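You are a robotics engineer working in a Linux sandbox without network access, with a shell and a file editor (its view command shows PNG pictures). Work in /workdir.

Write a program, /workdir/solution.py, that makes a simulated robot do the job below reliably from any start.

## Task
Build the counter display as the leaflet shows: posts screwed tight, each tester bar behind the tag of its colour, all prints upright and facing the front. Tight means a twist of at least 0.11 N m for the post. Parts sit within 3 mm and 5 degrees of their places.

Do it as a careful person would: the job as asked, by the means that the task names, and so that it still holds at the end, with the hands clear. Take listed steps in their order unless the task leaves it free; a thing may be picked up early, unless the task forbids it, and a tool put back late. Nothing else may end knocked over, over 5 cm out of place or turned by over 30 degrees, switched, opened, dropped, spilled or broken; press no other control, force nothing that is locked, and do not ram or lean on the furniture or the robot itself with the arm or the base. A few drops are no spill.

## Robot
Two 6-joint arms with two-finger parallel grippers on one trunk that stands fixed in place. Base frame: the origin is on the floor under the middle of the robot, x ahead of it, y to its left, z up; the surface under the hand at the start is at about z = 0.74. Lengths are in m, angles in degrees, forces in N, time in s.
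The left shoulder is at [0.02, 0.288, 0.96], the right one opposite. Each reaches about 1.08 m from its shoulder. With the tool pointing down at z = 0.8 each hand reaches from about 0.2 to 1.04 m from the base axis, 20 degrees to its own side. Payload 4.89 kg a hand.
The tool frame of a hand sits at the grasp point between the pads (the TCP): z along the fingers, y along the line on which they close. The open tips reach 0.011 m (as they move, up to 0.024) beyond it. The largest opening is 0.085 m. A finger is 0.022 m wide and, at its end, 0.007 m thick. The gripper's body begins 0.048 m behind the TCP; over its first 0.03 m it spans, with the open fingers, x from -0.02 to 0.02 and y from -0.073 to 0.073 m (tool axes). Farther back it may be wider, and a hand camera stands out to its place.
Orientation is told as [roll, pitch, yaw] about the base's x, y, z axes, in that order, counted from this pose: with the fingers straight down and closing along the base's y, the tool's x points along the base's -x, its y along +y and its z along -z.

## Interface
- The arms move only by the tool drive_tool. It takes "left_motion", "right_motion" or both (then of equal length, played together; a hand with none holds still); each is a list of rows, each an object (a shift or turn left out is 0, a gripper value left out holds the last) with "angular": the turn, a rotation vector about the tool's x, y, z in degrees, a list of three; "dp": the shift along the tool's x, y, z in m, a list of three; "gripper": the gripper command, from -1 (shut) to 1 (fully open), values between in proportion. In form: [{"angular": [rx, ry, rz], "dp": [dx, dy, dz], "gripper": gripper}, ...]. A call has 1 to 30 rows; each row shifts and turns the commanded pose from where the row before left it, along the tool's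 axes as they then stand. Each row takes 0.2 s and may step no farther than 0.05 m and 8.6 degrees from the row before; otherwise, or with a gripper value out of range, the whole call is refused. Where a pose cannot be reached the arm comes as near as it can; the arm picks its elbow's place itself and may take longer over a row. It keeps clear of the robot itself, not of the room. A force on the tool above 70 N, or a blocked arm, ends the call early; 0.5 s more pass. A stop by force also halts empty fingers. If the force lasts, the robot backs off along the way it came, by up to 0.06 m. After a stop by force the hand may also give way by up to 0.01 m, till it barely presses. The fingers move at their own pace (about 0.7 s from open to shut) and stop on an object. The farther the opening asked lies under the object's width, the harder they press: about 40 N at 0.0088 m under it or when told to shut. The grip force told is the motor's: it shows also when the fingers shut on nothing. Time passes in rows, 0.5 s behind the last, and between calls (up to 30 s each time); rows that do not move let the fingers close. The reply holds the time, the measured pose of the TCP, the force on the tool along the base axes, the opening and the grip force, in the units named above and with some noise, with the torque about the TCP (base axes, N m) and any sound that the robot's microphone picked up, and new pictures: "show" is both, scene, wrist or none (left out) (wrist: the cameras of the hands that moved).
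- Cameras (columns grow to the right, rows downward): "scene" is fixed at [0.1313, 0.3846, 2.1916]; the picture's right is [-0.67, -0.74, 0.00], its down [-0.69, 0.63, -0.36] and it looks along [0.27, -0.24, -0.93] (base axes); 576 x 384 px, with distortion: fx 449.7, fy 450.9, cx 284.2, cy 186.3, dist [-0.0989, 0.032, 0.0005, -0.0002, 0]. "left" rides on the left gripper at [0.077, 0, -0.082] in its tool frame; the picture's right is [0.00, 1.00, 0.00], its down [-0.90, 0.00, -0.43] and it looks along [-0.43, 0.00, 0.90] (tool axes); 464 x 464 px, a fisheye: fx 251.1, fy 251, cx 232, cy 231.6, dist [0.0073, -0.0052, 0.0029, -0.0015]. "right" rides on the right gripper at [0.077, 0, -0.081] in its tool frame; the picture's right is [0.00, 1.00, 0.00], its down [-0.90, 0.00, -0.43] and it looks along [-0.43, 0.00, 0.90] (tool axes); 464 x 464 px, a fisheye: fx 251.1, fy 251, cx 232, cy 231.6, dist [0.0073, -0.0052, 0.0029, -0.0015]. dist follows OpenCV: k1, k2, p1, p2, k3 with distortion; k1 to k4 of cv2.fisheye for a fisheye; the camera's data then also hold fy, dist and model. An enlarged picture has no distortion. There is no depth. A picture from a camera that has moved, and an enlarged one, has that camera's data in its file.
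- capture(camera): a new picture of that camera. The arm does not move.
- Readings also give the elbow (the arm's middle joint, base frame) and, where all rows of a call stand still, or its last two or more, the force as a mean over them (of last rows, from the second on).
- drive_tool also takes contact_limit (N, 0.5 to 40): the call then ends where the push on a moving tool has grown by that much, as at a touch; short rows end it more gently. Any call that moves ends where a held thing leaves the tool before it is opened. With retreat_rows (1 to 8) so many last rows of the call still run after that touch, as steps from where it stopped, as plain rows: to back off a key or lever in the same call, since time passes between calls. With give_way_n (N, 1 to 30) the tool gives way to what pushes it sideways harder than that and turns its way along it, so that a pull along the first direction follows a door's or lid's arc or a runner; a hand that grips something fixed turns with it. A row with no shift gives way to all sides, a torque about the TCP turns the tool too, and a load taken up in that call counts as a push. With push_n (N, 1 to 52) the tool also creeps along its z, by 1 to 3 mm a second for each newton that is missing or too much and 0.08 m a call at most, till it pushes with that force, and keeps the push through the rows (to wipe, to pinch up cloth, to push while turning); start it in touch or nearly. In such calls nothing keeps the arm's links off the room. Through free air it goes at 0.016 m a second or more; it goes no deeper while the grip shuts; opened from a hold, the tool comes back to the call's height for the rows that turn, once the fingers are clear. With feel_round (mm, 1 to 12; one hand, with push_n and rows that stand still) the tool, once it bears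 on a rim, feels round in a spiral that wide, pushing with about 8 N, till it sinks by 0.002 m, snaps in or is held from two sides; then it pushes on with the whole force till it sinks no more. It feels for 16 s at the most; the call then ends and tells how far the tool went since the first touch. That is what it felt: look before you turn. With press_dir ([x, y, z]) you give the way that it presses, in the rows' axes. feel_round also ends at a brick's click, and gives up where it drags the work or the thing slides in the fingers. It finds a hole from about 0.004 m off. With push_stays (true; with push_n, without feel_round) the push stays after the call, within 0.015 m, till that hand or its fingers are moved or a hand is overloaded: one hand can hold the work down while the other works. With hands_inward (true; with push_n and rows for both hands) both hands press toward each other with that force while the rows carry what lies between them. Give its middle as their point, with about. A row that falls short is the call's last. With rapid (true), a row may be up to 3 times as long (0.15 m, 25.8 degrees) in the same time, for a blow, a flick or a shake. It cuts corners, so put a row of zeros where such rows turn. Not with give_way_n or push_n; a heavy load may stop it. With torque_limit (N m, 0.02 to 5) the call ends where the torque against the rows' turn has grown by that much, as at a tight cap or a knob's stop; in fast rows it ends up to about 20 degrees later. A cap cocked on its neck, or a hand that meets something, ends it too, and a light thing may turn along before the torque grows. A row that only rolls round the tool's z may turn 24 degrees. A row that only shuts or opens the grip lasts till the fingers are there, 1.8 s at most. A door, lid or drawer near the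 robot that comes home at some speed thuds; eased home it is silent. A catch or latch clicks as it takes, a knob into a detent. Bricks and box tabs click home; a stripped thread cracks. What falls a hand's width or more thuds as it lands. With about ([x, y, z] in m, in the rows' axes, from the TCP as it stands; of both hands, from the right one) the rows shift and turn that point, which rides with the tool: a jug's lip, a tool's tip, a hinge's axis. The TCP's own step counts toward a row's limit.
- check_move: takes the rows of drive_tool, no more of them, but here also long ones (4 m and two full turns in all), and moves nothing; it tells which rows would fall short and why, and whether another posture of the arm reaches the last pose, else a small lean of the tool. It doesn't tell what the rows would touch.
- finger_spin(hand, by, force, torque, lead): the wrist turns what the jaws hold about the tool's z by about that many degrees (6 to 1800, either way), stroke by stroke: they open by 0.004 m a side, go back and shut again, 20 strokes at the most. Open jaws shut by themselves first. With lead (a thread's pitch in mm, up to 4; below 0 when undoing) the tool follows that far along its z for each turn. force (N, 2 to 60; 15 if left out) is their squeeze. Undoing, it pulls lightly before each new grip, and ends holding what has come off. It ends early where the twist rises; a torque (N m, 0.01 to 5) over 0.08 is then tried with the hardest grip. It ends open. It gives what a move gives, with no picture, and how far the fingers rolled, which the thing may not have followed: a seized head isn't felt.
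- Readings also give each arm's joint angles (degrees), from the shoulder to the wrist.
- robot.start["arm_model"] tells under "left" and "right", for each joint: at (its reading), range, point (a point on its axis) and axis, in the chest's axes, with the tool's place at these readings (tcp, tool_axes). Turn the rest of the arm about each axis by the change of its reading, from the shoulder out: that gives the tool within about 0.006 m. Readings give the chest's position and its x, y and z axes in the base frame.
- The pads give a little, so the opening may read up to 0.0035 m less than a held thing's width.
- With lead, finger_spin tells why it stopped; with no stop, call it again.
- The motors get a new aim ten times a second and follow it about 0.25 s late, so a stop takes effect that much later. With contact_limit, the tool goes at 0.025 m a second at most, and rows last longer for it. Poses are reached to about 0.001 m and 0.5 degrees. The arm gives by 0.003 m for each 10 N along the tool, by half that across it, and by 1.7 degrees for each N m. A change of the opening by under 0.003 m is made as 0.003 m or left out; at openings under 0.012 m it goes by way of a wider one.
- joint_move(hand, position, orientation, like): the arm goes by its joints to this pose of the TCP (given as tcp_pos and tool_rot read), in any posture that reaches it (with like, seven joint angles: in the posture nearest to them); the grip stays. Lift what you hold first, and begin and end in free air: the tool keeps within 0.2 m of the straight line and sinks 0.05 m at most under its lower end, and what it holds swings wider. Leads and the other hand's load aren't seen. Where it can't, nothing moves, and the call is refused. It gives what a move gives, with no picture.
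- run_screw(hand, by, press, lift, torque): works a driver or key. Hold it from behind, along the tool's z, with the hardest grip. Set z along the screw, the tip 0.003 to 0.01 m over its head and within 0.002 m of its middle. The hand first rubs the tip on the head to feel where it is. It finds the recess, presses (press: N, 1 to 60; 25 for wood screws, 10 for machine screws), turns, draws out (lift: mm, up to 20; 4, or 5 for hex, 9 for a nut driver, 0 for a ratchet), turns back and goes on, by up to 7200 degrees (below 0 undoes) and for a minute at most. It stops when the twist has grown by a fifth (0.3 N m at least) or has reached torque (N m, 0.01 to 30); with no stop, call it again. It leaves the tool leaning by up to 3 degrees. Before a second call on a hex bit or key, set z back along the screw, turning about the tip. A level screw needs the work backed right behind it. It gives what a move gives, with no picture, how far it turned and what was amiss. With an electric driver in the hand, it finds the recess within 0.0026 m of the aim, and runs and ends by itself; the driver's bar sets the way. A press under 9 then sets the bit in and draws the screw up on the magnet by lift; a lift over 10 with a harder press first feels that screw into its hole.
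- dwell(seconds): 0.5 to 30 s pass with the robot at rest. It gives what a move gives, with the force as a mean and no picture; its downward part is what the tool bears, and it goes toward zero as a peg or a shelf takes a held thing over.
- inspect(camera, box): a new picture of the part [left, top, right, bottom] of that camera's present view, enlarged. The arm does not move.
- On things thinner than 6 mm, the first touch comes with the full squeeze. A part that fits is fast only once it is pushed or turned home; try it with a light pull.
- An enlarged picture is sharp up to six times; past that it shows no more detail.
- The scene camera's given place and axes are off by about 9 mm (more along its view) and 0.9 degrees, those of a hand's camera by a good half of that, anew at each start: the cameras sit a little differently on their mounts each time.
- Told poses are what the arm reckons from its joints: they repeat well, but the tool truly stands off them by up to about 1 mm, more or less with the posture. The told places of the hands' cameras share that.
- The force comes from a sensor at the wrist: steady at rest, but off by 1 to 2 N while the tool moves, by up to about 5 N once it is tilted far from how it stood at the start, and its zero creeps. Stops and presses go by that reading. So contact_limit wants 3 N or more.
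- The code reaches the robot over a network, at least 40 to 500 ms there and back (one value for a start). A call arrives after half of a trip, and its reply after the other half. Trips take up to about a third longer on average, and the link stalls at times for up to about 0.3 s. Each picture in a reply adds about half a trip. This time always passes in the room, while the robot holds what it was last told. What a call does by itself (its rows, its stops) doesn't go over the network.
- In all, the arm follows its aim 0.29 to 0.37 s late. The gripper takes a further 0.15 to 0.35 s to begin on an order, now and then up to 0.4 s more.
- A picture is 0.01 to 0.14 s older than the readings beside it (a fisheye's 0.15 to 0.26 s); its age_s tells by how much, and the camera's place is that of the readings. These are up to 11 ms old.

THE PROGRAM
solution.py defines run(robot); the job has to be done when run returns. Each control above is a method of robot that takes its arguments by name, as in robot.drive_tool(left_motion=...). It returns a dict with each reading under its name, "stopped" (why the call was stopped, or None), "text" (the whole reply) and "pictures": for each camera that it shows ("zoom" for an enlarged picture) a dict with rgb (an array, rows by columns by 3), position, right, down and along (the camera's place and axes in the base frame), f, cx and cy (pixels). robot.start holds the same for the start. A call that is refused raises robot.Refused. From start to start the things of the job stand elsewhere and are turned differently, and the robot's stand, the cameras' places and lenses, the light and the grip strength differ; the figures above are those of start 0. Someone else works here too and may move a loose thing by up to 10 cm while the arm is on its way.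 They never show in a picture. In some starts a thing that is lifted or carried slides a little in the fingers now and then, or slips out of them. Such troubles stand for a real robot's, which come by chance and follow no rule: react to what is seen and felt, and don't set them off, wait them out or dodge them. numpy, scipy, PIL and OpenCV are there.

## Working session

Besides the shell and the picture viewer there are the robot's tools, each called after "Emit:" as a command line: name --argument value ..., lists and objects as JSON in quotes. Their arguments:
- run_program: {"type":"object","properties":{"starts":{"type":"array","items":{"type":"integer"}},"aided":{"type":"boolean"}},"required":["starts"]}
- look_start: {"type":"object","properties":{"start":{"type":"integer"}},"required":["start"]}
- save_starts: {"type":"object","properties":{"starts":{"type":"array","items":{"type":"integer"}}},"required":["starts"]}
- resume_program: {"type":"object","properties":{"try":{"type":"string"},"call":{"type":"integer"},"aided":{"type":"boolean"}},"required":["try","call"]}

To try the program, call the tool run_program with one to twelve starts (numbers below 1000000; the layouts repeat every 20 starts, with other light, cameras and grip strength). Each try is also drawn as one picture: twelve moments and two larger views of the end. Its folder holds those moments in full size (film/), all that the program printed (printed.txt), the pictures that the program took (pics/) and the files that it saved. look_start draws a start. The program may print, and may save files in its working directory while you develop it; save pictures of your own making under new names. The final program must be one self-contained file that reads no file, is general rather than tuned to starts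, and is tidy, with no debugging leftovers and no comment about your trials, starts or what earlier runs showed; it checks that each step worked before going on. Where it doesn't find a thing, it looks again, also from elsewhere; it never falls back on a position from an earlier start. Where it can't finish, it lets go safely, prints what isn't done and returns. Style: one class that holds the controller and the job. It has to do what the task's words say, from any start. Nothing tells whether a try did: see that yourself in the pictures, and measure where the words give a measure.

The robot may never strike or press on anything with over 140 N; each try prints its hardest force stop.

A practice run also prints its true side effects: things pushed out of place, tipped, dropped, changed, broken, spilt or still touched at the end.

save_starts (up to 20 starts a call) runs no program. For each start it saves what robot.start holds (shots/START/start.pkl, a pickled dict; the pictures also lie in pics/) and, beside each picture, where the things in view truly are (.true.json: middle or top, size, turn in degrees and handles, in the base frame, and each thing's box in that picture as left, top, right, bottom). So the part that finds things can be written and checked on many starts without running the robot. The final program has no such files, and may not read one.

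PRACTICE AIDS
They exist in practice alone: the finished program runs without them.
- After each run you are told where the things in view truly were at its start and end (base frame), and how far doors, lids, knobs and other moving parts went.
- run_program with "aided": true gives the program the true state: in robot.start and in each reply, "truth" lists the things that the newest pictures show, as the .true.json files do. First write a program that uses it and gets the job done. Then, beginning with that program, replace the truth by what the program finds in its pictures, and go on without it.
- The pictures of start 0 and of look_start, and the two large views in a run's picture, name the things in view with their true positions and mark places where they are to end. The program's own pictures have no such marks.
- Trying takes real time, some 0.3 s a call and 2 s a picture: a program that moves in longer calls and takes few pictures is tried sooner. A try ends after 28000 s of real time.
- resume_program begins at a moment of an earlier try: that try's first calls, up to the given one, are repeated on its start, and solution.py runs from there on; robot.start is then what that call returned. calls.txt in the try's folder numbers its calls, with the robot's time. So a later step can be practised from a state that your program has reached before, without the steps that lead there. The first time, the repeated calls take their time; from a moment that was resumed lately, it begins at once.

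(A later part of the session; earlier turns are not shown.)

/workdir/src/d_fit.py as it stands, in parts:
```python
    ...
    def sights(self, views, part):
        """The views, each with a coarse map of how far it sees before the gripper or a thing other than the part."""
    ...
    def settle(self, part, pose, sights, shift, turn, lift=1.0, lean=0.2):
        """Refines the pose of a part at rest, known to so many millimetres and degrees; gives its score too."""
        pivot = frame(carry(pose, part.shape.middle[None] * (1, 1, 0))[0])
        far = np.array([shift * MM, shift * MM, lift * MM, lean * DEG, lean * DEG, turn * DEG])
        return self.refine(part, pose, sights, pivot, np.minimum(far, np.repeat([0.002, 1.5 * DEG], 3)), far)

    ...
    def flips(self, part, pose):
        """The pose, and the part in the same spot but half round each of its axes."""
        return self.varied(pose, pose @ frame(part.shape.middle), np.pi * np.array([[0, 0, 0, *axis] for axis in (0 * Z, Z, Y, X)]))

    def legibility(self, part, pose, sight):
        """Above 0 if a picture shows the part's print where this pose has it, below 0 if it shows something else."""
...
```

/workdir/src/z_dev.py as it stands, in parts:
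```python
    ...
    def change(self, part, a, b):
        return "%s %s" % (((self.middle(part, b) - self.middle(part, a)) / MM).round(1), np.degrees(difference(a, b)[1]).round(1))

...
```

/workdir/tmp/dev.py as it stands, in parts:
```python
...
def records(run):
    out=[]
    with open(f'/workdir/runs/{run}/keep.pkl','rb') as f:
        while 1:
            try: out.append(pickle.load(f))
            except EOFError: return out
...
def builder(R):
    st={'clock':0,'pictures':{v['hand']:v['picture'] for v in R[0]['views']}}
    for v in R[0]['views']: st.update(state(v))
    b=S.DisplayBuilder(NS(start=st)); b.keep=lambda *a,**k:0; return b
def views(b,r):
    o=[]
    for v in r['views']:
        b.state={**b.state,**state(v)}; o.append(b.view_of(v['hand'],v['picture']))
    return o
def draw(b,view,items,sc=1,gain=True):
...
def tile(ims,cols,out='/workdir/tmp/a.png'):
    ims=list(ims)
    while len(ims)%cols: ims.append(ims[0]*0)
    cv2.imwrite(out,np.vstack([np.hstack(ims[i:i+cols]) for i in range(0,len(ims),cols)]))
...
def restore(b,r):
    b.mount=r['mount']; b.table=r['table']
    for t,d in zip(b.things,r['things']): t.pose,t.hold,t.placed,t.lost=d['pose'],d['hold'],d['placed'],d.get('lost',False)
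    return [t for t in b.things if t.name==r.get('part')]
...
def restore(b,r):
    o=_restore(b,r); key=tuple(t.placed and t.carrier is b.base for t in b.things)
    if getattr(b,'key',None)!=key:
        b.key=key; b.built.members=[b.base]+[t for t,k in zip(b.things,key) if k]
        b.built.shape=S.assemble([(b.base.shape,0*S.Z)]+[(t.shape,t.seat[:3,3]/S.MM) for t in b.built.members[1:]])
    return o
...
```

```bash
cd /workdir; cat src/g_job.py src/z_dev.py src/y_tail.py; cat tmp/dev.py; cat tmp/t62.py
```

```text
    # ------------------------------------------------------------------ putting parts in

    def line_up(self, hand, part, turn, wary):
        """Holds the part over its place, if wary before it first, and measures both; gives the tool's last pose."""
        earlier, located = [], False
        for attempt in range(not wary, 7):
            tool = self.hover(part) @ turn @ inverse(part.hold)
            if not attempt:
                self.travel(hand, frame((-0.055, 0, 0.045)) @ tool, tool)
            elif self.offset(hand, tool) > 0.015:
                self.travel(hand, tool)
            else:
                self.drive(hand, tool, step=0.01)
            views = self.close_views(hand, carry(np.array([part.pose, self.place(part)]), part.shape.corners).reshape(-1, 3))
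            self.keep("hover", views, part=part.name, hand=hand)  #DEV
            in_hand = self.follow_hold(part, views)
            if not (self.follow(part.carrier, earlier + views) or located):
                earlier, located = [], True
                self.locate(self.base)
                self.park(OTHER[hand])
            elif self.apart(part, part.pose, self.hover(part) @ turn) < 0.004 and (in_hand or attempt > 1):
                return self.place(part) @ turn @ inverse(part.hold)
            elif not attempt:
                earlier = views
        raise RuntimeError(f"the {part.name} can't be lined up with its place")

    def lower_in(self, hand, part, goal, pecks):
        """Lowers the part gently, trying the likeliest spots in turn; tells whether it went in."""
        depth, bite, *play = np.multiply(FITS[part.kind], MM)
        axes, grid = part.carrier.pose[:3, :2], np.stack(np.meshgrid(*[np.linspace(-6, 6, 61)] * 2), -1) * MM
        belief = (1 + ((grid / (0.4 * MM + 0.7 * np.array(play))) ** 2).sum(2)) ** -2.0
        rim = depth + 0.016
        for _ in range(pecks):
            chance = cv2.GaussianBlur(belief, (0, 0), play[0] / (0.3 * MM), sigmaY=play[1] / (0.3 * MM))
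            offset = grid.reshape(-1, 2)[chance.argmax()]
            aim = frame(axes @ offset) @ goal
            self.drive(hand, frame((rim + 0.0015) * Z) @ aim, step=0.005)
            self.drive(hand, frame(-0.014 * Z) @ aim, step=0.0015, contact_limit=4)
            miss = difference(goal, self.tool(hand))[0]
            self.log("  peck", (offset / MM).round(1), (miss / MM).round(1), self.state[hand + "_force"])  #DEV
            if 0.0025 < miss[2] < depth - bite:
                self.drive(hand, frame(-(miss[2] + 0.004) * Z) @ self.aim[hand], step=0.002, contact_limit=10)
                miss = difference(goal, self.tool(hand))[0]
                self.log("  push", (miss / MM).round(1), self.state[hand + "_force"])  #DEV
            if miss[2] < 0.5 * depth:
                return True
            if miss[2] > depth + 0.004:
                part.hold = inverse(self.tool(hand)) @ frame((depth - miss[2]) * Z) @ part.pose
                break
            rim = max(miss[2], depth - 0.001)
            belief *= 1 - 0.85 * np.exp(-(((grid - miss @ axes) / play) ** 4).sum(2))
            if miss[2] < depth - 0.002:
                self.drive(hand, frame((rim - miss[2]) * Z) @ self.aim[hand], step=0.005)
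        self.drive(hand, frame(0.015 * Z) @ self.aim[hand], step=0.005)
        return False

    def put_in(self, hand, part, turn):
        """Puts the held part into its seat and lets go."""
        self.park(OTHER[hand])
        self.sabotage(hand, part, turn)  #DEV
        for pecks in (5, 9, 16):
            goal = self.line_up(hand, part, turn, pecks > 5 or part.kind in ("cheek", "shelf"))
            if self.lower_in(hand, part, goal, pecks):
                self.let_go(hand, self.released(part.grasp))
                return
        raise RuntimeError(f"the {part.name} doesn't go into its seat")

    def mishaps(self, part):
        """Poses in which the part may be amiss: on the rim of its seat with both ends or one, or back to front."""
        depth, half = FITS[part.kind][0] * MM, part.shape.corners.max(0)
        along = np.eye(3)[half[:2].argmax()]
        ends = frame(np.outer([1, -1], along * half))
        tilts = frame(turn=np.outer([1, -1], np.cross(Z, along)) * depth / (2 * along @ half))
        cocked = list(ends @ tilts @ inverse(ends)) * (part.kind != "post")
        backward = [frame(turn=np.pi * Z)] * (part.kind in ("shelf", "header"))
        return part.pose @ np.array([frame(depth * Z)] + cocked + backward)

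    def verdict(self, part, view):
        """The best score of a placed part at its place in one picture, and the best pose and score off it."""
        before = part.carrier.pose
        self.follow(part.carrier, [view])
        sights, home, astray = self.sights([view], part), 0, (part.pose, 0)
        for start in (part.pose, *self.mishaps(part)):
            pose, score = self.settle(part, start, sights, 1, 1, 1, 1)
            shifts = carry(pose, part.shape.corners) - carry(part.pose, part.shape.corners)
            if np.abs([*shifts[:, 2], *shifts.mean(0) / 2, shifts.max() / 8]).max() < 0.4 * FITS[part.kind][0] * MM:
                home = max(home, score)
            elif score > astray[1]:
                astray = pose, score
        self.log("  seated %s %.2f %.2f" % (part.name, home, astray[1]), self.change(part, part.pose, astray[0]), self.error(part, part.pose))  #DEV
        self.put(part.carrier, before)
        return home, astray

    def seated(self, hand, part, raised):
        """Whether pictures from the side show the part, let go of, at its place or so far above it."""
        part.pose, part.placed, part.hand = part.carrier.pose @ frame(raised * Z) @ part.seat, True, hand
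        facing, distance, views, verdicts = Y if part.kind == "cheek" else X, 0.19 + 0.3 * part.shape.size, [], []
        self.grip(hand, 0.085)
        for count, least, lead in ((1, SEEN, 0.03), (2, SEEN, 0), (3, MAYBE, -0.04)):
            views = self.viewpoints(hand, carry(part.pose, part.shape.corners), distance, count, facing, views)
            if not views:
                raise RuntimeError(f"the {part.name} can't be looked at")
            self.keep("seated", views[-1:], part=part.name)  #DEV
            verdicts.append(self.verdict(part, views[-1]))
            home, off = np.mean([(home, astray[1]) for home, astray in verdicts], axis=0)
            if home > max(least, off + lead):
                return self.read_print(part, views)
        part.pose = max((astray for _, astray in verdicts), key=lambda fit: fit[1])[0]
        part.lost, part.askew = off < FOUND, True
        return False

    def plan_spin(self, post):
        """The hand and turn that take the post straight from above."""
        upright = [g for g in self.grasps["post"] if g.tool[2, 2] < -0.999][:1]
        options = {hand: self.options(hand, post, upright, True) for hand in SIDE}
        hand = min(SIDE, key=lambda hand: options[hand][0][0] - 2 * SIDE[hand] * post.pose[1, 3])
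        if options[hand][0][0] == np.inf:
            raise RuntimeError("no hand reaches the post from above")
        return hand, upright[0], options[hand][1][0]

    def screw_down(self, post):
        """Turns a post that stands on its stud until it is tight, and checks that it has come down."""
        hand = self.approach(post, self.plan_spin)[0]
        for _ in range(5):
            self.state = self.robot.finger_spin(hand=hand, by=1800, lead=1.25, torque=TWIST)
            self.log("  spin", self.state.get("fingers rolled"), self.state["stopped"], self.tool(hand)[:3, 3].round(4))  #DEV
            tight = "rose to the torque" in (self.state["stopped"] or "")
            if tight:
                break
        self.aim[hand] = self.tool(hand)
        self.let_go(hand, 0.045)
        if not (self.seated(hand, post, 0) and tight):
            post.placed = not post.lost
            raise RuntimeError("the post isn't down and tight")

    # ------------------------------------------------------------------ the job

    def install(self, part):
        """Takes one part on from wherever it is until it sits in its place."""
        if self.base.lost:
            self.locate(self.base)
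        if not part.placed:
            hand = self.holder(part) or self.pick(part)
            for _ in SIDE:
                costs, turns = self.options(hand, part, [part.grasp], False)
                if costs[0] < np.inf:
                    break
                self.hand_over(hand, part)
                hand = OTHER[hand]
            self.put_in(hand, part, turns[0])
            if not self.seated(hand, part, THREAD * (part.kind == "post")):
                part.placed = False
                raise RuntimeError(f"the {part.name} doesn't sit in its place")
        if part.kind == "post":
            self.screw_down(part)
        if part.carrier is self.base:
            self.built.members.append(part)
            self.built.shape = assemble([(self.base.shape, 0 * Z)]
                                        + [(t.shape, t.seat[:3, 3] / MM) for t in self.built.members[1:]])

    def review(self):
        """Looks once more at the parts that a falling one may have knocked out of their seats."""
        for part in self.things[1:]:
            if part.placed and part.kind not in ("cheek", "post"):
                part.placed = self.seated(part.hand, part, 0)
        self.shaken = False

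    def choose(self, part):
        """Gives this place the one of its like parts that lies nearest to it."""
        alike = [p for p in self.things if p.name == part.name and not (p.placed or p.lost)]
        other = min(alike, key=lambda p: np.linalg.norm(self.middle(p) - self.place(part)[:3, 3]), default=part)
        part.pose, part.lost, other.pose, other.lost = other.pose, other.lost, part.pose, part.lost

    def persist(self, tries, step, *arguments):
        """Carries out a step, beginning it again after each mishap; raises if it can't be done."""
        for remaining in reversed(range(tries)):
            try:
                return step(*arguments)
            except (RuntimeError, self.robot.Refused) as trouble:
                self.log("  TROUBLE", trouble)  #DEV
                self.troubles = getattr(self, "troubles", 0) + 1 + 2 * ("nowhere" in str(trouble))  #DEV
                if self.troubles > 5 and self.DROP and step == self.install and arguments[0].kind in ("tag", "bar", "post"):  #DEV
                    self.log("  GIVEN UP", arguments[0].name); arguments[0].given_up = 1; self.troubles = 0; return self.leave()  #DEV
                if self.troubles > 7: raise  #DEV
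                if not remaining:
                    raise

    def leave(self):
        """Lets go of everything safely and takes both hands out of the way."""
        for hand in sorted(SIDE, key=lambda hand: self.held[hand] is not None):
            try:
                if self.held[hand]:
                    self.set_down(hand)
                self.park(hand)
            except (RuntimeError, self.robot.Refused) as trouble:
                print(f"The {hand} hand stays where it is: {trouble}.")

    def build(self):
        waiting = self.things[1:]
        self.keep("start", self.first_view.values())  #DEV
        try:
            self.persist(3, self.find_base)
            self.persist(3, self.survey)
            for _ in range(2 * len(waiting)):
                if not waiting:
                    return
                self.log("==", waiting[0].name)  #DEV
                self.choose(waiting[0])
                self.persist(10, self.install, waiting[0])
                if self.shaken:
                    self.persist(3, self.review)
                waiting = [part for part in self.things[1:] if not part.placed]
                waiting = [part for part in waiting if not getattr(part, "given_up", 0)]  #DEV
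            raise RuntimeError("parts keep leaving their seats")
        except (RuntimeError, self.robot.Refused) as trouble:
            print(f"Stopped: {trouble}. Not done:", ", ".join(part.name for part in waiting))
        finally:
            self.leave()
            self.finish()  #DEV
#DEV{
    def log(self, *args):
        np.set_printoptions(suppress=True)
        import re
        text = re.sub(r" +", " ", " ".join(map(str, args))).replace("[ ", "[").replace(" ]", "]")
        self.lines = getattr(self, "lines", []) + [text]
        with open("log.txt", "a") as f:
            print("%4.0f" % self.state["clock"], text, file=f)

    DROP = 0

    def sabotage(self, hand, part, turn):
        if getattr(part, "dropped", False) or np.random.default_rng().random() >= self.DROP:
            return
        part.dropped, self.troubles = True, 0
        goal = self.hover(part) @ turn @ inverse(part.hold)
        way = self.route(hand, self.tool(hand), goal, self.width(hand), self.surroundings(hand), self.load(part, part.hold))
        if way:
            way = np.concatenate([between(a, b, np.linspace(0, 1, 2 + int(np.linalg.norm(a[:3, 3] - b[:3, 3]) / 0.02))[1:]) for a, b in zip([self.tool(hand)] + way, way)])
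            self.drive(hand, *way[:np.random.default_rng().integers(2, len(way) + 1)])
            self.log("  DROP", part.name, self.brief(part, part.pose))
            self.held[hand], part.lost = None, True
            self.shaken |= np.linalg.norm((self.middle(part) - self.base.pose[:3, 3])[:2]) < 0.22 and (part.kind == "header" or part.name == "oat tag")
            self.grip(hand, self.width(hand) + 0.004)
            self.grip(hand, 0)
            raise RuntimeError("dropped on purpose")

    def finish(self):
        import time
        print("cpu %.0f pecks %d" % (time.process_time(), sum("peck" in l for l in self.lines)), *[l for l in self.lines if "TROUBLE" in l or "!stop" in l][:6])

    def truth(self, kind):
        names = dict(base="display base", cheek="stepped cheek", post="post", shelf="display shelf", tag="scent tag", bar="tester soap bar", header="header sign")
        return [t for t in self.robot.truth if t["name"] == names[kind]]

    def error(self, part, pose):
        T = self.truth(part.kind)
        if not T:
            return ""
        m = self.middle(part, pose)
        t = min(T, key=lambda t: np.linalg.norm(t["centre"] - m))
        return "| err %s y%s t%s" % (((m - t["centre"]) / MM).round(1), t["yaw"], t["tilt"])

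    def brief(self, part, pose):
        if pose is None:
            return ""
        return "%s %s" % ((self.middle(part, pose) / MM).round(1), Rotation.from_matrix(pose[:3, :3]).as_rotvec(degrees=True).round(1))

    def change(self, part, a, b):
        return "%s %s" % (((self.middle(part, b) - self.middle(part, a)) / MM).round(1), np.degrees(difference(a, b)[1]).round(1))

    def keep(self, name, views, **more):
        import pickle
        data = [dict(hand=v.hand, picture=v.raw, tool=v.tool, width=v.width) for v in views]
        with open("keep.pkl", "ab") as f:
            pickle.dump(dict(name=name, clock=self.state["clock"], views=data, mount=dict(self.mount), wood=dict(self.wood), table=self.table,
                             things=[dict(kind=t.kind, colour=t.colour, pose=t.pose, hold=t.hold, placed=t.placed, lost=t.lost) for t in self.things],
                             truth=self.robot.truth, **more), f)
#DEV}


def run(robot):
    DisplayBuilder(robot).build()
import pickle,numpy as np,time,sys,os,cv2,glob
from types import SimpleNamespace as NS
from lib import R2rpy
np.set_printoptions(precision=2,suppress=True,linewidth=200)
import types
S=types.ModuleType('S')
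exec(compile(''.join(open(f).read() for f in sorted(glob.glob('/workdir/src/[a-h]_*.py'))+['/workdir/src/z_dev.py']),'all','exec'),S.__dict__)
def records(run):
    out=[]
    with open(f'/workdir/runs/{run}/keep.pkl','rb') as f:
        while 1:
            try: out.append(pickle.load(f))
            except EOFError: return out
def state(v):
    h=v['hand']; return {h+'_tcp_pos':v['tool'][:3,3],h+'_tool_rot':R2rpy(v['tool'][:3,:3]),h+'_grip_width':v['width']}
def builder(R):
    st={'clock':0,'pictures':{v['hand']:v['picture'] for v in R[0]['views']}}
    for v in R[0]['views']: st.update(state(v))
    b=S.DisplayBuilder(NS(start=st)); b.keep=lambda *a,**k:0; return b
def views(b,r):
    o=[]
    for v in r['views']:
        b.state={**b.state,**state(v)}; o.append(b.view_of(v['hand'],v['picture']))
    return o
def draw(b,view,items,sc=1,gain=True):
    im=view.raw['rgb'][...,::-1].copy()
    if gain: im=np.clip(im*(190/np.percentile(im,97)),0,255).astype(np.uint8)
    im=cv2.resize(im,None,fx=sc,fy=sc,interpolation=cv2.INTER_CUBIC)
    for part,pose in items:
        sight=b.sights([view],part)[0]; eye=view.camera[:3,3]
        P,_,_,sh,_=S.outline(part.shape,pose,eye); px,_,_,free=b.sample(sight,P)
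        for u in ((px+.5)*sc-.5)[sh&free&b.unhidden(part.shape,pose,eye)]: cv2.circle(im,(int(u[0]*16),int(u[1]*16)),11,(0,0,255),-1,cv2.LINE_AA,4)
    return im[::-1,::-1].copy()
def tile(ims,cols,out='/workdir/tmp/a.png'):
    ims=list(ims)
    while len(ims)%cols: ims.append(ims[0]*0)
    cv2.imwrite(out,np.vstack([np.hstack(ims[i:i+cols]) for i in range(0,len(ims),cols)]))
def true_parts(b,T):
    """things with poses from the truth list"""
    names={'stepped cheek':'cheek','post':'post','display shelf':'shelf','scent tag':'tag','tester soap bar':'bar','header sign':'header'}
    T=sorted([t for t in T if t['name'] in names],key=lambda t:(t['name'],t['centre'][0])); out=[]; n={}
    for t in T:
        k=names[t['name']]; i=n[k]=n.get(k,-1)+1
        p=b.thing(k,{'tag':['charcoal','rose','oat','mint'],'bar':['oat','mint','charcoal','rose']}.get(k,[None]*4)[i])
        tilt=t['tilt'] if k=='header' and t['tilt']>45 else 0
        p.pose=S.frame(t['centre'],[0,0,np.radians(t['yaw']+90)])@S.frame(turn=[0,-np.radians(tilt),0])@S.frame(-p.shape.middle); p.truth=t; out.append(p)
    return out
def restore(b,r):
    b.mount=r['mount']; b.table=r['table']
    for t,d in zip(b.things,r['things']): t.pose,t.hold,t.placed,t.lost=d['pose'],d['hold'],d['placed'],d.get('lost',False)
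    return [t for t in b.things if t.name==r.get('part')]
_restore=restore
def restore(b,r):
    o=_restore(b,r); key=tuple(t.placed and t.carrier is b.base for t in b.things)
    if getattr(b,'key',None)!=key:
        b.key=key; b.built.members=[b.base]+[t for t,k in zip(b.things,key) if k]
        b.built.shape=S.assemble([(b.base.shape,0*S.Z)]+[(t.shape,t.seat[:3,3]/S.MM) for t in b.built.members[1:]])
    return o
def held(b,r):
    """the part that a hover or seated record is about"""
    P=restore(b,r); return [p for p in P if p.placed][-1] if r['name']=='seated' else [p for p in P if not p.placed][0]
from dev import *
ims=[]
for run,k in [('030_start121',0),('030_start121',1),('030_start133',1)]:
    R=records(run); b=builder(R); r=[r for r in R if r['name']=='calibrate'][k]; restore(b,r); V=views(b,r)
    print(run,b.base.pose[:3,3]*1000,[t for t in r['truth'] if t['name']=='display base'])
    for v,s in zip(V,b.sights(V,b.base)):
        pose,sc=b.settle(b.base,b.base.pose,[s],7,1,lift=6,lean=.5); print('  %.2f'%sc,b.brief(b.base,pose),v.tool[:3,2],v.faint)
        ims.append(cv2.resize(draw(b,v,[(b.base,pose)],2),(400,400),interpolation=cv2.INTER_AREA))
tile(ims,4)
```

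```bash
cd /workdir; ls runs | tail -12; grep -n "TROUBLE\|==\|trace\|unmoved\|seated.*mint bar\|search mint bar\|closer mint bar" runs/030_start133/log.txt | cut -c1-170 | tail -60
```

```text
028_start101
028_start106
029_start112
029_start113
030_start121
030_start123
030_start127
030_start130
030_start132
030_start133
030_start134
030_start135
270:2186  trace mint bar 0.33 11346 [647.1 42.4 814.5] [-1.5 -1.5 0.1] | err [1.1 -1.6 4.5] y-90.0 t90
271:2230  trace mint bar 0.11 8049 [693.8 -267.2 788.3] [-98.3 36.2 -109.8] | err [38.8 7.8 8.3] y-90.0 t90
272:2274  trace mint bar 0.08 1432 [655.8 -276.6 785.5] [-171.8 -1.3 -4.2] | err [0.8 -1.6 5.5] y-90.0 t90
276:2324  unmoved 333 1.0
277:2347  trace mint bar 0.27 11421 [647.2 42.9 813.9] [-1.6 -1.4 0.2] | err [1.2 -1.1 3.9] y-90.0 t90
278:2391  trace mint bar 0.09 8128 [695.3 -265.7 783.5] [-119.3 34.1 -89.6] | err [40.3 9.3 3.5] y-90.0 t90
279:2436  trace mint bar 0.07 1328 [592.6 -271.8 802.2] [-53. -81.6 -81.3] | err [49.6 3.2 22.2] y-90.0 t90
283:2473  TROUBLE the mint bar isn't seen clearly from near by
284:2497  unmoved 333 1.0
285:2520  trace mint bar 0.21 11312 [647.6 43.4 814.8] [-3.2 -2.3 0.] | err [1.6 -0.6 4.8] y-90.0 t90
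286:2563  trace mint bar 0.10 8100 [696.2 -268.2 788.4] [-106.1 37.3 -100.3] | err [41.2 6.8 8.4] y-90.0 t90
287:2608  trace mint bar 0.09 1363 [655.8 -272.5 786.7] [-178.2 -2.4 -9.1] | err [0.8 2.5 6.7] y-90.0 t90
288:2656  search mint bar 0.22 [715.5 -294.1 778.4] [-0. 0. 114.]
289:2656  search mint bar 0.00 
290:2656  search mint bar 0.00 
291:2684  search mint bar 0.17 [727.8 -307.3 776.2] [-0. -0. 97.1]
292:2684  search mint bar 0.00 
293:2684  search mint bar 0.00 
294:2722  search mint bar 0.00 
295:2722  search mint bar 0.08 [706.9 154.6 777.9] [-0. 0. -92.5]
296:2722  search mint bar 0.09 [721.2 153.5 772.] [-0. 0. 88.4]
297:2775  search mint bar 0.00 
298:2775  search mint bar 0.11 [733.2 -192.1 780.4] [-0.2 -0.1 79.9]
299:2775  search mint bar 0.15 [749.5 -194.1 767.1] [-0. -0. -90.]
300:2824  search mint bar 0.13 [618.4 -199.7 778.6] [0. 0. -90.5]
301:2824  search mint bar 0.13 [618.5 -200.3 780.2] [0. 0. -90.9]
302:2824  search mint bar 0.16 [717.7 -190.9 764.4] [0. -0. -89.3]
303:2873  search mint bar 0.19 [695.3 -340.7 781.5] [0. -0. 136.6]
304:2873  search mint bar 0.00 
305:2873  search mint bar 0.00 
306:2924  search mint bar 0.10 [692.9 -306.4 780.4] [0. -0. 145.9]
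307:2924  search mint bar 0.22 [940.7 139. 780.5] [-0. 0. -16.2]
308:2924  search mint bar 0.22 [940.7 139.3 780.6] [0.1 -0.1 -16.1]
309:2924  TROUBLE the mint bar is nowhere to be seen
310:2975  unmoved 333 1.0
311:2999  trace mint bar 0.21 11382 [646.1 45.2 808.8] [-0.2 5.8 -179.7] | err [0.1 1.2 -1.2] y-90.0 t90
312:3039  trace mint bar 0.11 7992 [695.1 -265.9 784.1] [-109.8 32.8 -98.2] | err [40.1 9.1 4.1] y-90.0 t90
313:3082  trace mint bar 0.11 1273 [657.3 -274.4 782.4] [-178.5 -1.5 -0.9] | err [2.3 0.6 2.4] y-90.0 t90
314:3129  search mint bar 0.19 [720.8 -300.7 777.6] [-0. 0.2 97.9]
315:3129  search mint bar 0.00 
316:3129  search mint bar 0.00 
317:3157  search mint bar 0.16 [715.9 -321.1 781.] [-0.1 -0.1 -50.8]
318:3157  search mint bar 0.00 
319:3157  search mint bar 0.00 
320:3195  search mint bar 0.00 
321:3195  search mint bar 0.00 
322:3195  search mint bar 0.09 [721.7 153.2 771.4] [-0. 0. 88.2]
323:3249  search mint bar 0.09 [637. -206. 780.3] [-0. 0. -69.6]
324:3249  search mint bar 0.16 [744.6 -198.3 777.4] [0. 0. -90.]
325:3249  search mint bar 0.18 [748.1 -196.4 772.2] [0. 0. -90.]
326:3297  search mint bar 0.12 [603.1 -199. 778.7] [0. 0. -89.6]
327:3297  search mint bar 0.12 [606.5 -199.7 779.8] [0. 0. -90.3]
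328:3297  search mint bar 0.15 [620.6 -192.5 767.1] [-0. -0. -87.8]
329:3346  search mint bar 0.17 [701.4 -339.6 782.8] [-0.1 0.2 136.6]
330:3346  search mint bar 0.00 
331:3346  search mint bar 0.00 
332:3397  search mint bar 0.10 [692.3 -294.3 782.] [0. -0. -7.4]
333:3397  search mint bar 0.21 [935.3 125.8 781.7] [0. 0. -8.2]
334:3397  search mint bar 0.21 [935.7 126.1 782.1] [0. 0. -8.1]
335:3397  TROUBLE the mint bar is nowhere to be seen
```

```bash
cd /workdir; grep "search\|closer\|calib\|base" runs/030_start127/log.txt | head -50 | cut -c1-150
```

```text
   0  base 0.66 [591.9 -24.1 746.] [0. 0. -0.4]
  38  calibrated left [0.7 -0.1 -1.96 -1.02 -0.77 -1.23 0.06 0.3 1.97 0. 0. 0.22] 0.252 [0.593 -0.0182 0.7403]
  67  calibrated right [-1.25 -0.31 -0.26 -0.49 0.6 -0.59 -0. 0.01 0.28 0. 0. -0.11] 0.171 [0.593 -0.0181 0.7417]
  89  search shelf 0.68 [563.2 409.7 757.5] [1.7 -1.5 92.4]
  89  search shelf 0.68 [567. 321.7 757.7] [1.7 -1.6 92.5]
  89  search cheek 0.56 [569.8 247. 800.6] [0.2 0.3 2.2]
  89  search cheek 0.51 [571.7 199.7 799.4] [-0. 0.2 2.]
 142  search header 0.60 [799.1 -363. 785.7] [0.4 0. -14.7]
 176  closer header 0.52 [799.1 -361.5 786.9] [0.3 0.6 -14.8]
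 201  search post 0.65 [538.5 -441.3 852.1] [0.3 -0. 179.1]
 201  search post 0.63 [458.3 -441.3 852.3] [-0.2 0. -178.7]
 201  search mint bar 0.57 [499. -273.3 783.] [-0. 0.1 -0.4]
 201  search rose bar 0.64 [611.3 -273.2 782.4] [-0.1 -0.1 179.8]
 201  search charcoal bar 0.46 [554.9 -272.9 782.1] [0.1 0.1 179.7]
 201  search oat bar 0.33 [442.7 -272.8 779.2] [0.1 0. 0.2]
 201  search mint tag 0.65 [610.8 -374.3 765.5] [-0. 0. 0.2]
 201  search rose tag 0.58 [499.4 -373.9 767.1] [0. -0. 179.4]
 201  search charcoal tag 0.37 [580.8 -393.4 766.1] [-0. -0. -90.1]
 233  closer charcoal tag 0.39 [581. -393. 768.6] [-0. -0. -90.9]
 233  search charcoal tag 0.00 
 233  search charcoal tag 0.53 [410.8 -225.6 744.4] [126.7 1.2 -126.7]
 272  closer charcoal tag 0.46 [421.8 -218.2 745.7] [70. -68.8 70.]
 272  search oat tag 0.50 [555. -374.1 765.1] [-0. -0. 179.4]
 454  follow base 0.63 [0.5 -0.1 0.1] [0. 0.1 -0.1] | err [0.5 1.8 1.3] y-90.0 t0
 460  follow base 0.62 [-0.1 0.2 0.1] [0. 0.2 -0.] | err [0.4 2. 1.4] y-90.0 t0
 486  follow base 0.64 [-0. -0. -0.2] [0. -0.1 0.] | err [0.4 1.9 1.2] y-90.0 t0
 492  follow base 0.63 [-0.1 -0. 0.2] [0.1 0.1 -0.] | err [0.3 1.9 1.4] y-90.0 t0
 531  follow base 0.64 [-0.1 -0.2 -0.] [0. 0. -0.] | err [0.2 1.7 1.4] y-90.0 t0
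 537  follow base 0.63 [0. 0. 0.] [-0. 0. 0.] | err [0.2 1.8 1.4] y-90.0 t0
 599  follow base 0.53 [-0.6 0.4 -0.] [-0. -0. 0.3] | err [-0.4 2.1 1.4] y-90.0 t0
 647  follow base 0.55 [-1.8 0.1 -0.1] [-0.1 -0.2 0.6] | err [-1.6 1.9 1.3] y-90.0 t0
 653  follow base 0.55 [-0.1 -0.5 0.3] [-0. -0. -0.] | err [-1.7 1.4 1.6] y-90.0 t0
 678  follow base 0.54 [0.4 0.4 -0.2] [0. -0.1 -0.] | err [-1.3 1.7 1.4] y-90.0 t0
 684  follow base 0.56 [-0.1 -0.2 0.2] [-0. 0.1 -0.] | err [-1.4 1.6 1.6] y-90.0 t0
 710  follow base 0.51 [-0.6 2.3 -0.6] [0. 0. 0.1] | err [-2.1 3.8 1.] y-90.0 t0
 761  follow base 0.61 [1.2 0.3 0.] [0.1 0.2 -0.4] | err [-0.3 1.8 1.6] y-90.0 t0
 765  follow base 0.60 [0.3 0.1 0.3] [0.2 -0.1 -0.] | err [0.1 1.9 1.9] y-90.0 t0
 785  follow base 0.60 [-2.2 -1.1 -0.2] [-0.1 -0. 0.] | err [-1.1 1.9 1.7] y-90.0 t0
 919  follow base 0.55 [-2.1 -2.5 -1.9] [-0.2 -0.2 0.3] | err [-1.1 0.4 0.] y-90.0 t0
1146  follow base 0.00 [0. 0. 0.] [0. 0. 0.] | err [1.1 2.9 1.9] y-90.0 t0
1172  search base 0.58 [591.6 -19.7 755.9] [0.1 0.1 0.5]
1197  follow base 0.05 [0.3 0. 0.1] [-0. 0. 0.3] | err [-0.1 1.3 0.] y-90.0 t0
1210  follow base 0.15 [0.1 1.3 1.5] [0.1 0. -0.2] | err [-0.3 2.6 1.4] y-90.0 t0
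1235  search base 0.59 [591.7 -19.5 756.] [0.1 0.1 0.5]
1263  follow base 0.06 [0.8 0. 0.3] [-0. -0. 0.] | err [0.5 1.5 0.3] y-90.0 t0
1268  follow base 0.29 [0.7 0. 0.3] [-0. 0. 0.] | err [0.4 1.5 0.2] y-90.0 t0
1286  follow base 0.64 [1.9 0.6 -0.3] [-0.1 0.3 -0.4] | err [1.6 2.2 -0.4] y-90.0 t0
1419  follow base 0.62 [1.4 1. -0.] [-0.2 0.2 -0.4] | err [1.1 1.5 -0.1] y-90.0 t0
1425  follow base 0.43 [0.2 0.8 0.2] [-0. -0.1 -0.3] | err [-0.1 1.3 0.2] y-90.0 t0
1470  follow base 0.56 [-0.4 1.1 0.9] [0. -0. 0.2] | err [-0.7 1.6 0.9] y-90.0 t0
```

```bash
cd /workdir; sed -n 195,270p runs/030_start133/log.txt | cut -c1-150
```

```text
1674  follow shelf 0.61 [-0.2 -0.1 -0.3] [0. -0. -0.] | err [1.5 0.4 2.2] y-90.0 t0
1683  peck [0. 0.] [0.1 0.3 -1.] [0.8, -1.2, 1.6]
1693  follow shelf 0.64 [-0.2 -0.7 0.3] [-0. -0.1 -0.] | err [1.2 -0.3 2.4] y-90.0 t0
1693  seated oat tag 0.59 0.34 [0.6 -0.3 9.6] [0.1 0.7 0.2] | err [1.2 0.7 3.] y-90.0 t0
1693  print oat tag [1.09 -0.2 -0.3 -0.3]
1693 == mint bar
1708  plan mint bar right cost 0.6 width 0.021 along [0. -0. -1.] [0. 0. 72.]
1720  follow mint bar 0.57 [0.2 1.5 -1.4] [-0.2 -0.1 0.2] | err [1.7 0.7 2.5] y-90.0 t90
1727  shut right 0.0213 40.2 [1.3, -0.6, 1.3]
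1733  hold mint bar 0.50 [0.6 0.1 0.8] [-0.6 0.7 -0.3] | err [1.4 0.9 2.9] y-90.0 t89
1733  follow shelf 0.56 [1.1 0.1 -0.1] [0. 0. 0.] | err [2.5 0.9 2.3] y-90.0 t0
1742  peck [0. 0.] [0.4 1.3 1.4] [1.1, -1.1, -0.6]
1753  follow shelf 0.61 [-0.5 -0.6 0.7] [-0. -0. -0.1] | err [2. 0.4 3.] y-90.0 t0
1753  seated mint bar 0.49 0.35 [2.8 0.9 11.3] [1. 1.2 0.6] | err [0.7 -0.5 3.4] y-90.0 t90
1753  print mint bar [-0.24 -0.46 -0.94 -0.35]
1753 == rose bar
1769  plan rose bar right cost 0.6 width 0.021 along [0. -0. -1.] [0. 0. 72.]
1781  follow rose bar 0.56 [0.5 0.4 -1.] [-0.1 0. 0.2] | err [1.6 0.7 3.1] y-90.0 t90
1788  shut right 0.0208 39.6 [1.5, -0.6, 1.1]
1792  !stop right stopped in row 6 (right hand): the held thing left the tool; [-0.05 0.149 -0.09] [0.006 -0.005 0.002] [0.6963, -0.233, 0.9736] [0.3,
1792  TROUBLE the rose bar has left the fingers
1809  unmoved 333 0.75
1832  trace rose bar 0.46 648 [718.3 -274.3 783.] [-0.2 14.6 -0.] | err [1.3 0.7 2.] y-90.0 t76
1832  print rose bar [0.27 -0.78 -0.91 -0.74]
1832  plan rose bar right cost 1.0 width 0.021 along [0. -0. -1.] [0. 0. 72.]
1861  follow rose bar 0.57 [0.4 0.3 0.4] [-1.3 -1. 0.7] | err [1.8 1. 2.4] y-90.0 t76
1868  shut right 0.0208 40.1 [1.8, -0.6, 1.9]
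1869  !stop right stopped in row 6 (right hand): the held thing left the tool; [0.001 -0. -0.] [0.002 -0. 0.003] [0.7276, -0.2728, 0.8541] [13.8, 1.5,
1869  TROUBLE the rose bar has left the fingers
1886  unmoved 333 0.01
1886  plan rose bar right cost 0.9 width 0.021 along [0. -0. -1.] [0. 0. 75.]
1898  follow rose bar 0.58 [0.6 1.1 -0.7] [-1. 0. 0.3] | err [1.7 0.4 3.3] y-90.0 t90
1905  shut right 0.0208 40.1 [1.6, -0.4, 1.2]
1911  hold rose bar 0.52 [-0.1 -0.2 0.4] [0. -0.1 0.1] | err [1.1 1.2 3.1] y-90.0 t90
1911  follow shelf 0.48 [-1. -0.5 0.3] [-0.1 0.1 0.] | err [1.5 0.4 2.6] y-90.0 t0
1921  peck [0. 0.] [-0.2 -0.2 0.7] [1.3, -0.1, 0.9]
1931  follow shelf 0.59 [0.3 -0.1 0.2] [0.1 -0.1 -0.2] | err [1.7 0.3 2.7] y-90.0 t0
1931  seated rose bar 0.57 0.22 [-1.5 -0.4 3.2] [6.1 -0.6 0.2] | err [1.8 1.4 3.5] y-90.0 t90
1931  print rose bar [0.12 -1.56 -2. -1.31]
1945  follow base 0.63 [0.1 -0.3 -0.8] [0. -0.1 0.] | err [0.2 -0.1 -0.] y-90.0 t0
1945  seated shelf 0.58 0.41 [-0.7 -0.4 4.5] [-2. -0.5 0.4] | err [1.2 0.2 0.5] y-90.0 t0
1951  follow base 0.59 [-0.1 -0.2 -1.1] [0. -0.2 -0.] | err [0.1 -0. -0.3] y-90.0 t0
1951  seated shelf 0.60 0.42 [-1.5 -0.6 3.8] [-1.6 0.3 -0.1] | err [-0. -0.1 0.2] y-90.0 t0
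1966  follow shelf 0.43 [1.1 -0.8 1.3] [-0. -0.1 0.5] | err [2.3 -0.3 2.7] y-90.0 t0
1966  seated mint tag 0.65 0.53 [0.4 -0.2 9.5] [0.5 -1.3 0.6] | err [1.9 -0.4 3.2] y-90.0 t0
1966  print mint tag [0.4 -1.1 -1.2 -1.2]
1972  follow shelf 0.51 [-0.1 -0.5 1.4] [0. -0.1 0.5] | err [1.1 0. 2.8] y-90.0 t0
1972  seated rose tag 0.53 0.44 [-0. 0.4 9.6] [-0.7 -2.9 -1.] | err [1.3 -0.1 3.3] y-90.0 t0
1972  print rose tag [0.82 -1.4 -1.5 -1.5]
1977  follow shelf 0.49 [1.1 -0.6 1.7] [-0. -0. 0.4] | err [1.5 -0.5 2.9] y-90.0 t0
1977  seated charcoal tag 0.49 0.39 [1. -0.3 12.3] [-0.1 0. -0.2] | err [1.3 0.5 3.4] y-90.0 t0
1977  print charcoal tag [0.6 -1.47 -1.57 -1.57]
1983  follow shelf 0.53 [0.8 -0.9 1.5] [-0. -0.1 0.4] | err [1.2 -0.7 2.7] y-90.0 t0
1983  seated oat tag 0.52 0.33 [0.6 -0. 9.3] [-0. -0.6 0.1] | err [2.2 0.3 3.3] y-90.0 t0
1983  print oat tag [0.62 -1.29 -1.39 -1.39]
1988  follow shelf 0.60 [0.9 -0.7 1.4] [-0. -0.1 0.5] | err [2.1 -0.2 2.8] y-90.0 t0
1988  seated mint bar 0.46 0.32 [1.9 1.5 11.8] [0.1 -0.8 -0.5] | err [0.8 -1.1 3.3] y-90.0 t90
1988  print mint bar [-0.2 -0.61 -1.39 -0.18]
1994  follow shelf 0.54 [0.4 -0.7 1.8] [0. -0.6 0.6] | err [1.7 -0.2 3.2] y-90.0 t0
1994  seated rose bar 0.47 0.14 [0.5 -1.4 12.6] [0.4 -0.9 0.3] | err [1.7 0.8 3.7] y-90.0 t90
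1994  print rose bar [0.07 -2.17 -3.01 -1.94]
1994 == mint bar
1994  plan mint bar right cost 11.4 width 0.021 along [0. 0. 1.] [0. -0. -11.]
2005  follow mint bar 0.17 [0.2 0.9 -0.6] [0.1 -0. 0.6] | err [0.7 0.3 1.3] y-90.0 t90
2023  unmoved 333 1.0
2045  trace mint bar 0.42 10967 [646.6 45.8 808.1] [4. -1.5 0.2] | err [0.6 1.8 -1.9] y-90.0 t90
2045  print mint bar [-0.3 -0.3 -0.3 -0.]
2045  plan mint bar right cost 11.9 width 0.021 along [0. 0. 1.] [0. -0. -14.]
2074  follow mint bar 0.17 [1.8 1.8 -0.4] [-0.6 0. -0.1] | err [2.4 3.6 -2.3] y-90.0 t90
2092  unmoved 333 1.0
2114  trace mint bar 0.38 11186 [647.1 43.5 813.5] [-1.1 -0.9 -0.2] | err [1.1 -0.5 3.5] y-90.0 t90
2114  print mint bar [-0.3 -0.3 -0.3 -0.]
2114  plan mint bar right cost 11.2 width 0.021 along [0. 0. 1.] [0. -0. -7.]
2145  follow mint bar 0.19 [0.2 1. -1.3] [-0.3 0. 0.2] | err [1.3 0.6 2.2] y-90.0 t90
2163  unmoved 333 1.0
2186  trace mint bar 0.33 11346 [647.1 42.4 814.5] [-1.5 -1.5 0.1] | err [1.1 -1.6 4.5] y-90.0 t90
```

```bash
cd /workdir; grep -n "==\|TROUBLE\|unmoved\|mint tag" runs/030_start127/log.txt | cut -c1-150 | head -60
```

```text
16: 201  search mint tag 0.65 [610.8 -374.3 765.5] [-0. 0. 0.2]
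24: 272 == cheek
29: 335  TROUBLE the cheek has left the fingers
30: 351  unmoved 360 0.85
81: 599 == cheek
103: 710 == post
119: 919 == post
124: 964  TROUBLE the post has left the fingers
125: 980  unmoved 360 0.91
155:1425 == shelf
166:1499 == shelf
177:1566 == mint tag
178:1590  plan mint tag right cost 0.3 width 0.006 along [0. -0. -1.] [0. 0. 39.]
179:1604  follow mint tag 0.11 [0.1 0.1 -0.1] [0. 0.2 -0.] | err [56. 4.8 2.4] y-90.0 t0
180:1625  unmoved 280 0.03
181:1635  trace mint tag 0.08 3339 [266.8 120.7 817.2] [27.5 51.3 -3.] | err [-176.2 496.7 54.2] y-90.0 t0
182:1676  trace mint tag 0.32 349 [583. -1.8 794.6] [-137.2 -3.9 -21.6] | err [84. 366.2 31.6] y-90.0 t0
183:1706  trace mint tag 0.06 107 [379.5 106.8 882.6] [-88.6 -7.2 7.] | err [-63.5 482.8 119.6] y-90.0 t0
184:1706  print mint tag [-0.26 -0.29 -0.3 -0.04]
185:1706  TROUBLE no hand can get at the mint tag
186:1754  unmoved 307 0.02
187:1778  trace mint tag 0.34 471 [571.6 -67.3 827.1] [-4.4 6.7 1.] | err [72.6 300.7 64.1] y-90.0 t0
188:1778  print mint tag [0.14 -0.3 -0.29 -0.58]
189:1778  plan mint tag left cost 12.6 ASIDE width 0.046 along [0.5 0. -0.87] [-11. 0. 23.]
190:1816  follow mint tag 0.10 [-0.4 -0.1 0.5] [0.8 0. -1.4] | err [72.3 300.5 64.7] y-90.0 t0
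191:1841  unmoved 285 0.06
192:1852  trace mint tag 0.09 4297 [330.6 111.4 780.6] [-28.1 -39.1 57.5] | err [-112.4 487.4 17.6] y-90.0 t0
193:1894  trace mint tag 0.09 507 [570.7 -63. 819.2] [4.4 5.4 -0.3] | err [71.7 305. 56.2] y-90.0 t0
194:1924  trace mint tag 0.04 42 [332.2 225. 771.5] [-18. 1.3 19.8] | err [-110.8 601. 8.5] y-90.0 t0
195:1958  search mint tag 0.00 
196:1958  search mint tag 0.00 
197:1958  search mint tag 0.00 
198:2003  search mint tag 0.00 
199:2003  search mint tag 0.00 
200:2003  search mint tag 0.00 
201:2058  search mint tag 0.00 
202:2058  search mint tag 0.00 
203:2058  search mint tag 0.00 
204:2112  search mint tag 0.27 [481.4 -223.6 764.5] [-0. 0. -60.6]
205:2135  closer mint tag 0.00 
206:2135  search mint tag 0.32 [788.3 -447.4 765.7] [0. -0. 166.6]
207:2167  closer mint tag 0.61 [764.4 -455.4 764.4] [-0. 0. 161.2]
208:2167  plan mint tag right cost 3.1 width 0.006 along [0. -0. -1.] [0. -18. 36.]
209:2184  follow mint tag 0.55 [-0.5 -4.7 1.5] [-0. 0.5 2.] | err [115.8 68.9 22.8] y-84.0 t90
211:2195  TROUBLE the jaws didn't close on the mint tag
212:2215  unmoved 269 0.02
213:2240  trace mint tag 0.33 441 [572.3 -73.9 840.6] [179.3 -0.9 -6.] | err [73.3 294.1 77.6] y-90.0 t0
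214:2240  print mint tag [-0.02 -0.3 -0.29 0.28]
215:2240  plan mint tag left cost 5.3 width 0.046 along [0.71 0. -0.71] [-15. 0. 37.]
216:2280  follow mint tag 0.05 [-0. 0.2 -0.5] [0.2 0.4 0.] | err [73.2 294.3 77.1] y-90.0 t0
217:2305  unmoved 314 0.05
218:2329  trace mint tag 0.30 331 [571.3 -12.1 829.8] [4.4 3. 4.5] | err [72.3 355.9 66.8] y-90.0 t0
219:2360  trace mint tag 0.07 2014 [352.8 65. 869.] [-4.2 -58.3 82.2] | err [-90.2 441. 106.] y-90.0 t0
220:2392  trace mint tag 0.09 29 [350.6 219.5 768.7] [-37.5 32.6 1.] | err [-92.4 595.5 5.7] y-90.0 t0
221:2392  print mint tag [-0.05 -0.3 -0.3 -1.]
222:2392  DRAG mint tag right [-6. 14. 0.] [0.5 -0. -0.87]
223:2440  TROUBLE no hand could take the mint tag where it lay
224:2459  unmoved 317 0.05
225:2470  trace mint tag 0.06 3529 [275.3 -109.4 871.1] [-38.1 53.4 25.6] | err [-167.7 266.6 108.1] y-90.0 t0
226:2512  trace mint tag 0.27 353 [588. -18.2 779.9] [-3.6 129.5 -11.3] | err [89. 349.8 16.9] y-90.0 t0
```

```bash
cd /workdir; sed -n 119,140p runs/030_start127/log.txt | cut -c1-170; ls runs/030_start127; cd tmp; cat > t63.py <<'E'
from dev import *
R=records('030_start127')
last={}
for r in R:
    for t in r['truth']:
        if t['name']=='scent tag' and t['centre'][1]<-0.3 and t['centre'][0]>0.58:
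            k=tuple(np.round(np.array(t['centre'])*200)),t['tilt']>45
            if k not in last: last[k]=1; print(r['name'],r['clock'],t)
E
python t63.py
```

```text
 919 == post
 940  plan post right cost 0.0 width 0.022 along [0. 0. -1.] [-0. 0. 178.]
 952  follow post 0.67 [0.3 0.9 0.3] [-0.1 -0.1 1.5] | err [0.6 2.6 1.7] y90.0 t0
 959  shut right 0.022 30.0 [-0.7, -0.7, -0.3]
 964  !stop right stopped in row 8 (right hand): the held thing left the tool; [0.166 0.24 -0.082] [0.008 -0.003 -0.44] [0.5083, -0.3714, 1.0497] [-0.5, 0.3, 25.3]
 964  TROUBLE the post has left the fingers
 980  unmoved 360 0.91
1004  trace post 0.31 3554 [657.3 -487.5 756.6] [49.2 85.4 90.4] | err [0.3 0.5 0.6] y-39.0 t87
1049  trace post 0.14 3646 [309. -305.8 879.5] [-80.3 -71.4 -63.2] | err [-348. 182.2 123.5] y-39.0 t87
1096  trace post 0.10 1076 [280.3 -402.1 1039.4] [49.9 -53.1 -1.3] | err [-376.7 85.9 283.4] y-39.0 t87
1096  plan post right cost 3.0 width 0.022 along [-0.97 0. -0.26] [16. 0. 166.]
1131  follow post 0.46 [-0. 1.4 0.9] [-0.4 0.8 -0.6] | err [0.2 1.9 1.6] y-39.0 t87
1137  shut right 0.022 29.5 [0.0, -0.5, -1.1]
1146  hold post 0.58 [2.3 0.8 1.4] [-0.1 0.3 -0.1] | err [0.5 2.2 2.3] y-2.0 t1
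1146  follow base 0.00 [0. 0. 0.] [0. 0. 0.] | err [1.1 2.9 1.9] y-90.0 t0
1172  search base 0.58 [591.6 -19.7 755.9] [0.1 0.1 0.5]
1197  hold post 0.53 [1. 0.2 -0.3] [0.3 -1.8 -0.] | err [0.5 2.2 3.4] y-6.0 t3
1197  follow base 0.05 [0.3 0. 0.1] [-0. 0. 0.3] | err [-0.1 1.3 0.] y-90.0 t0
1205  peck [0. 0.] [-0.8 0.1 11.8] [0.9, -1.1, 4.8]
1210  hold post 0.58 [-0. 0. 3.8] [-0. -1.5 -0.5] | err [0.4 2.2 1.9] y-6.0 t1
1210  follow base 0.15 [0.1 1.3 1.5] [0.1 0. -0.2] | err [-0.3 2.6 1.4] y-90.0 t0
1235  search base 0.59 [591.7 -19.5 756.] [0.1 0.1 0.5]
calls.txt
film
film.png
keep.pkl
log.txt
pics
printed.txt
solution.py
calibrate 37.6 {'name': 'scent tag', 'centre': [0.611, -0.376, 0.763], 'size': [0.046, 0.006, 0.027], 'yaw': -90.0, 'tilt': 0, 'foot_top_z': [0.75, 0.777]}
before 980.2 {'name': 'scent tag', 'centre': [0.648, -0.529, 0.743], 'size': [0.046, 0.006, 0.027], 'yaw': -84.0, 'tilt': 90, 'foot_top_z': [0.74, 0.746]}
```

```bash
cd /workdir/tmp; cat > t64.py <<'E'
from dev import *
R=records('030_start133'); b=builder(R); ims=[]
for r in R:
    if r['name']=='seated' and r['part'] in ('mint bar','rose bar'):
        b.wood=r['wood']; p=restore(b,r)[0]; V=views(b,r)
        s=b.sights(V,p)[0]
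        pose,sc=b.settle(p,p.pose,[s],1,1,1,1)
        print(r['clock'],r['part'],[round(b.legibility(p,f,s),2) for f in b.flips(p,p.pose)],[round(b.legibility(p,f,s),2) for f in b.flips(p,pose)],b.change(p,p.pose,pose))
        ims.append(cv2.resize(draw(b,V[0],[(p,p.pose)],2),(500,500),interpolation=cv2.INTER_AREA))
tile(ims,2)
E
python t64.py
```

```text
1752.8 mint bar [np.float64(-0.24), np.float64(-0.26), np.float64(-0.64), np.float64(-0.05)] [np.float64(0.07), np.float64(-0.57), np.float64(-0.75), np.float64(-0.11)] [0.7 0.3 0.7] [-0.1  0.1 -0.7]
1931.4 rose bar [np.float64(0.12), np.float64(-0.5), np.float64(-0.81), np.float64(-0.3)] [np.float64(0.5), np.float64(-0.72), np.float64(-0.86), np.float64(-0.38)] [ 0.3 -1.2  0.4] [-0.  -0.1 -0.8]
1988.5 mint bar [np.float64(-0.2), np.float64(-0.39), np.float64(-0.69), np.float64(-0.07)] [np.float64(0.12), np.float64(-0.62), np.float64(-0.79), np.float64(-0.11)] [1.6 0.5 1. ] [0.4 0.4 0.4]
1994.3 rose bar [np.float64(0.07), np.float64(-0.5), np.float64(-0.9), np.float64(-0.51)] [np.float64(0.55), np.float64(-0.59), np.float64(-0.87), np.float64(-0.37)] [ 1.  -1.5  2.2] [-0.2  0.1 -0.2]
```

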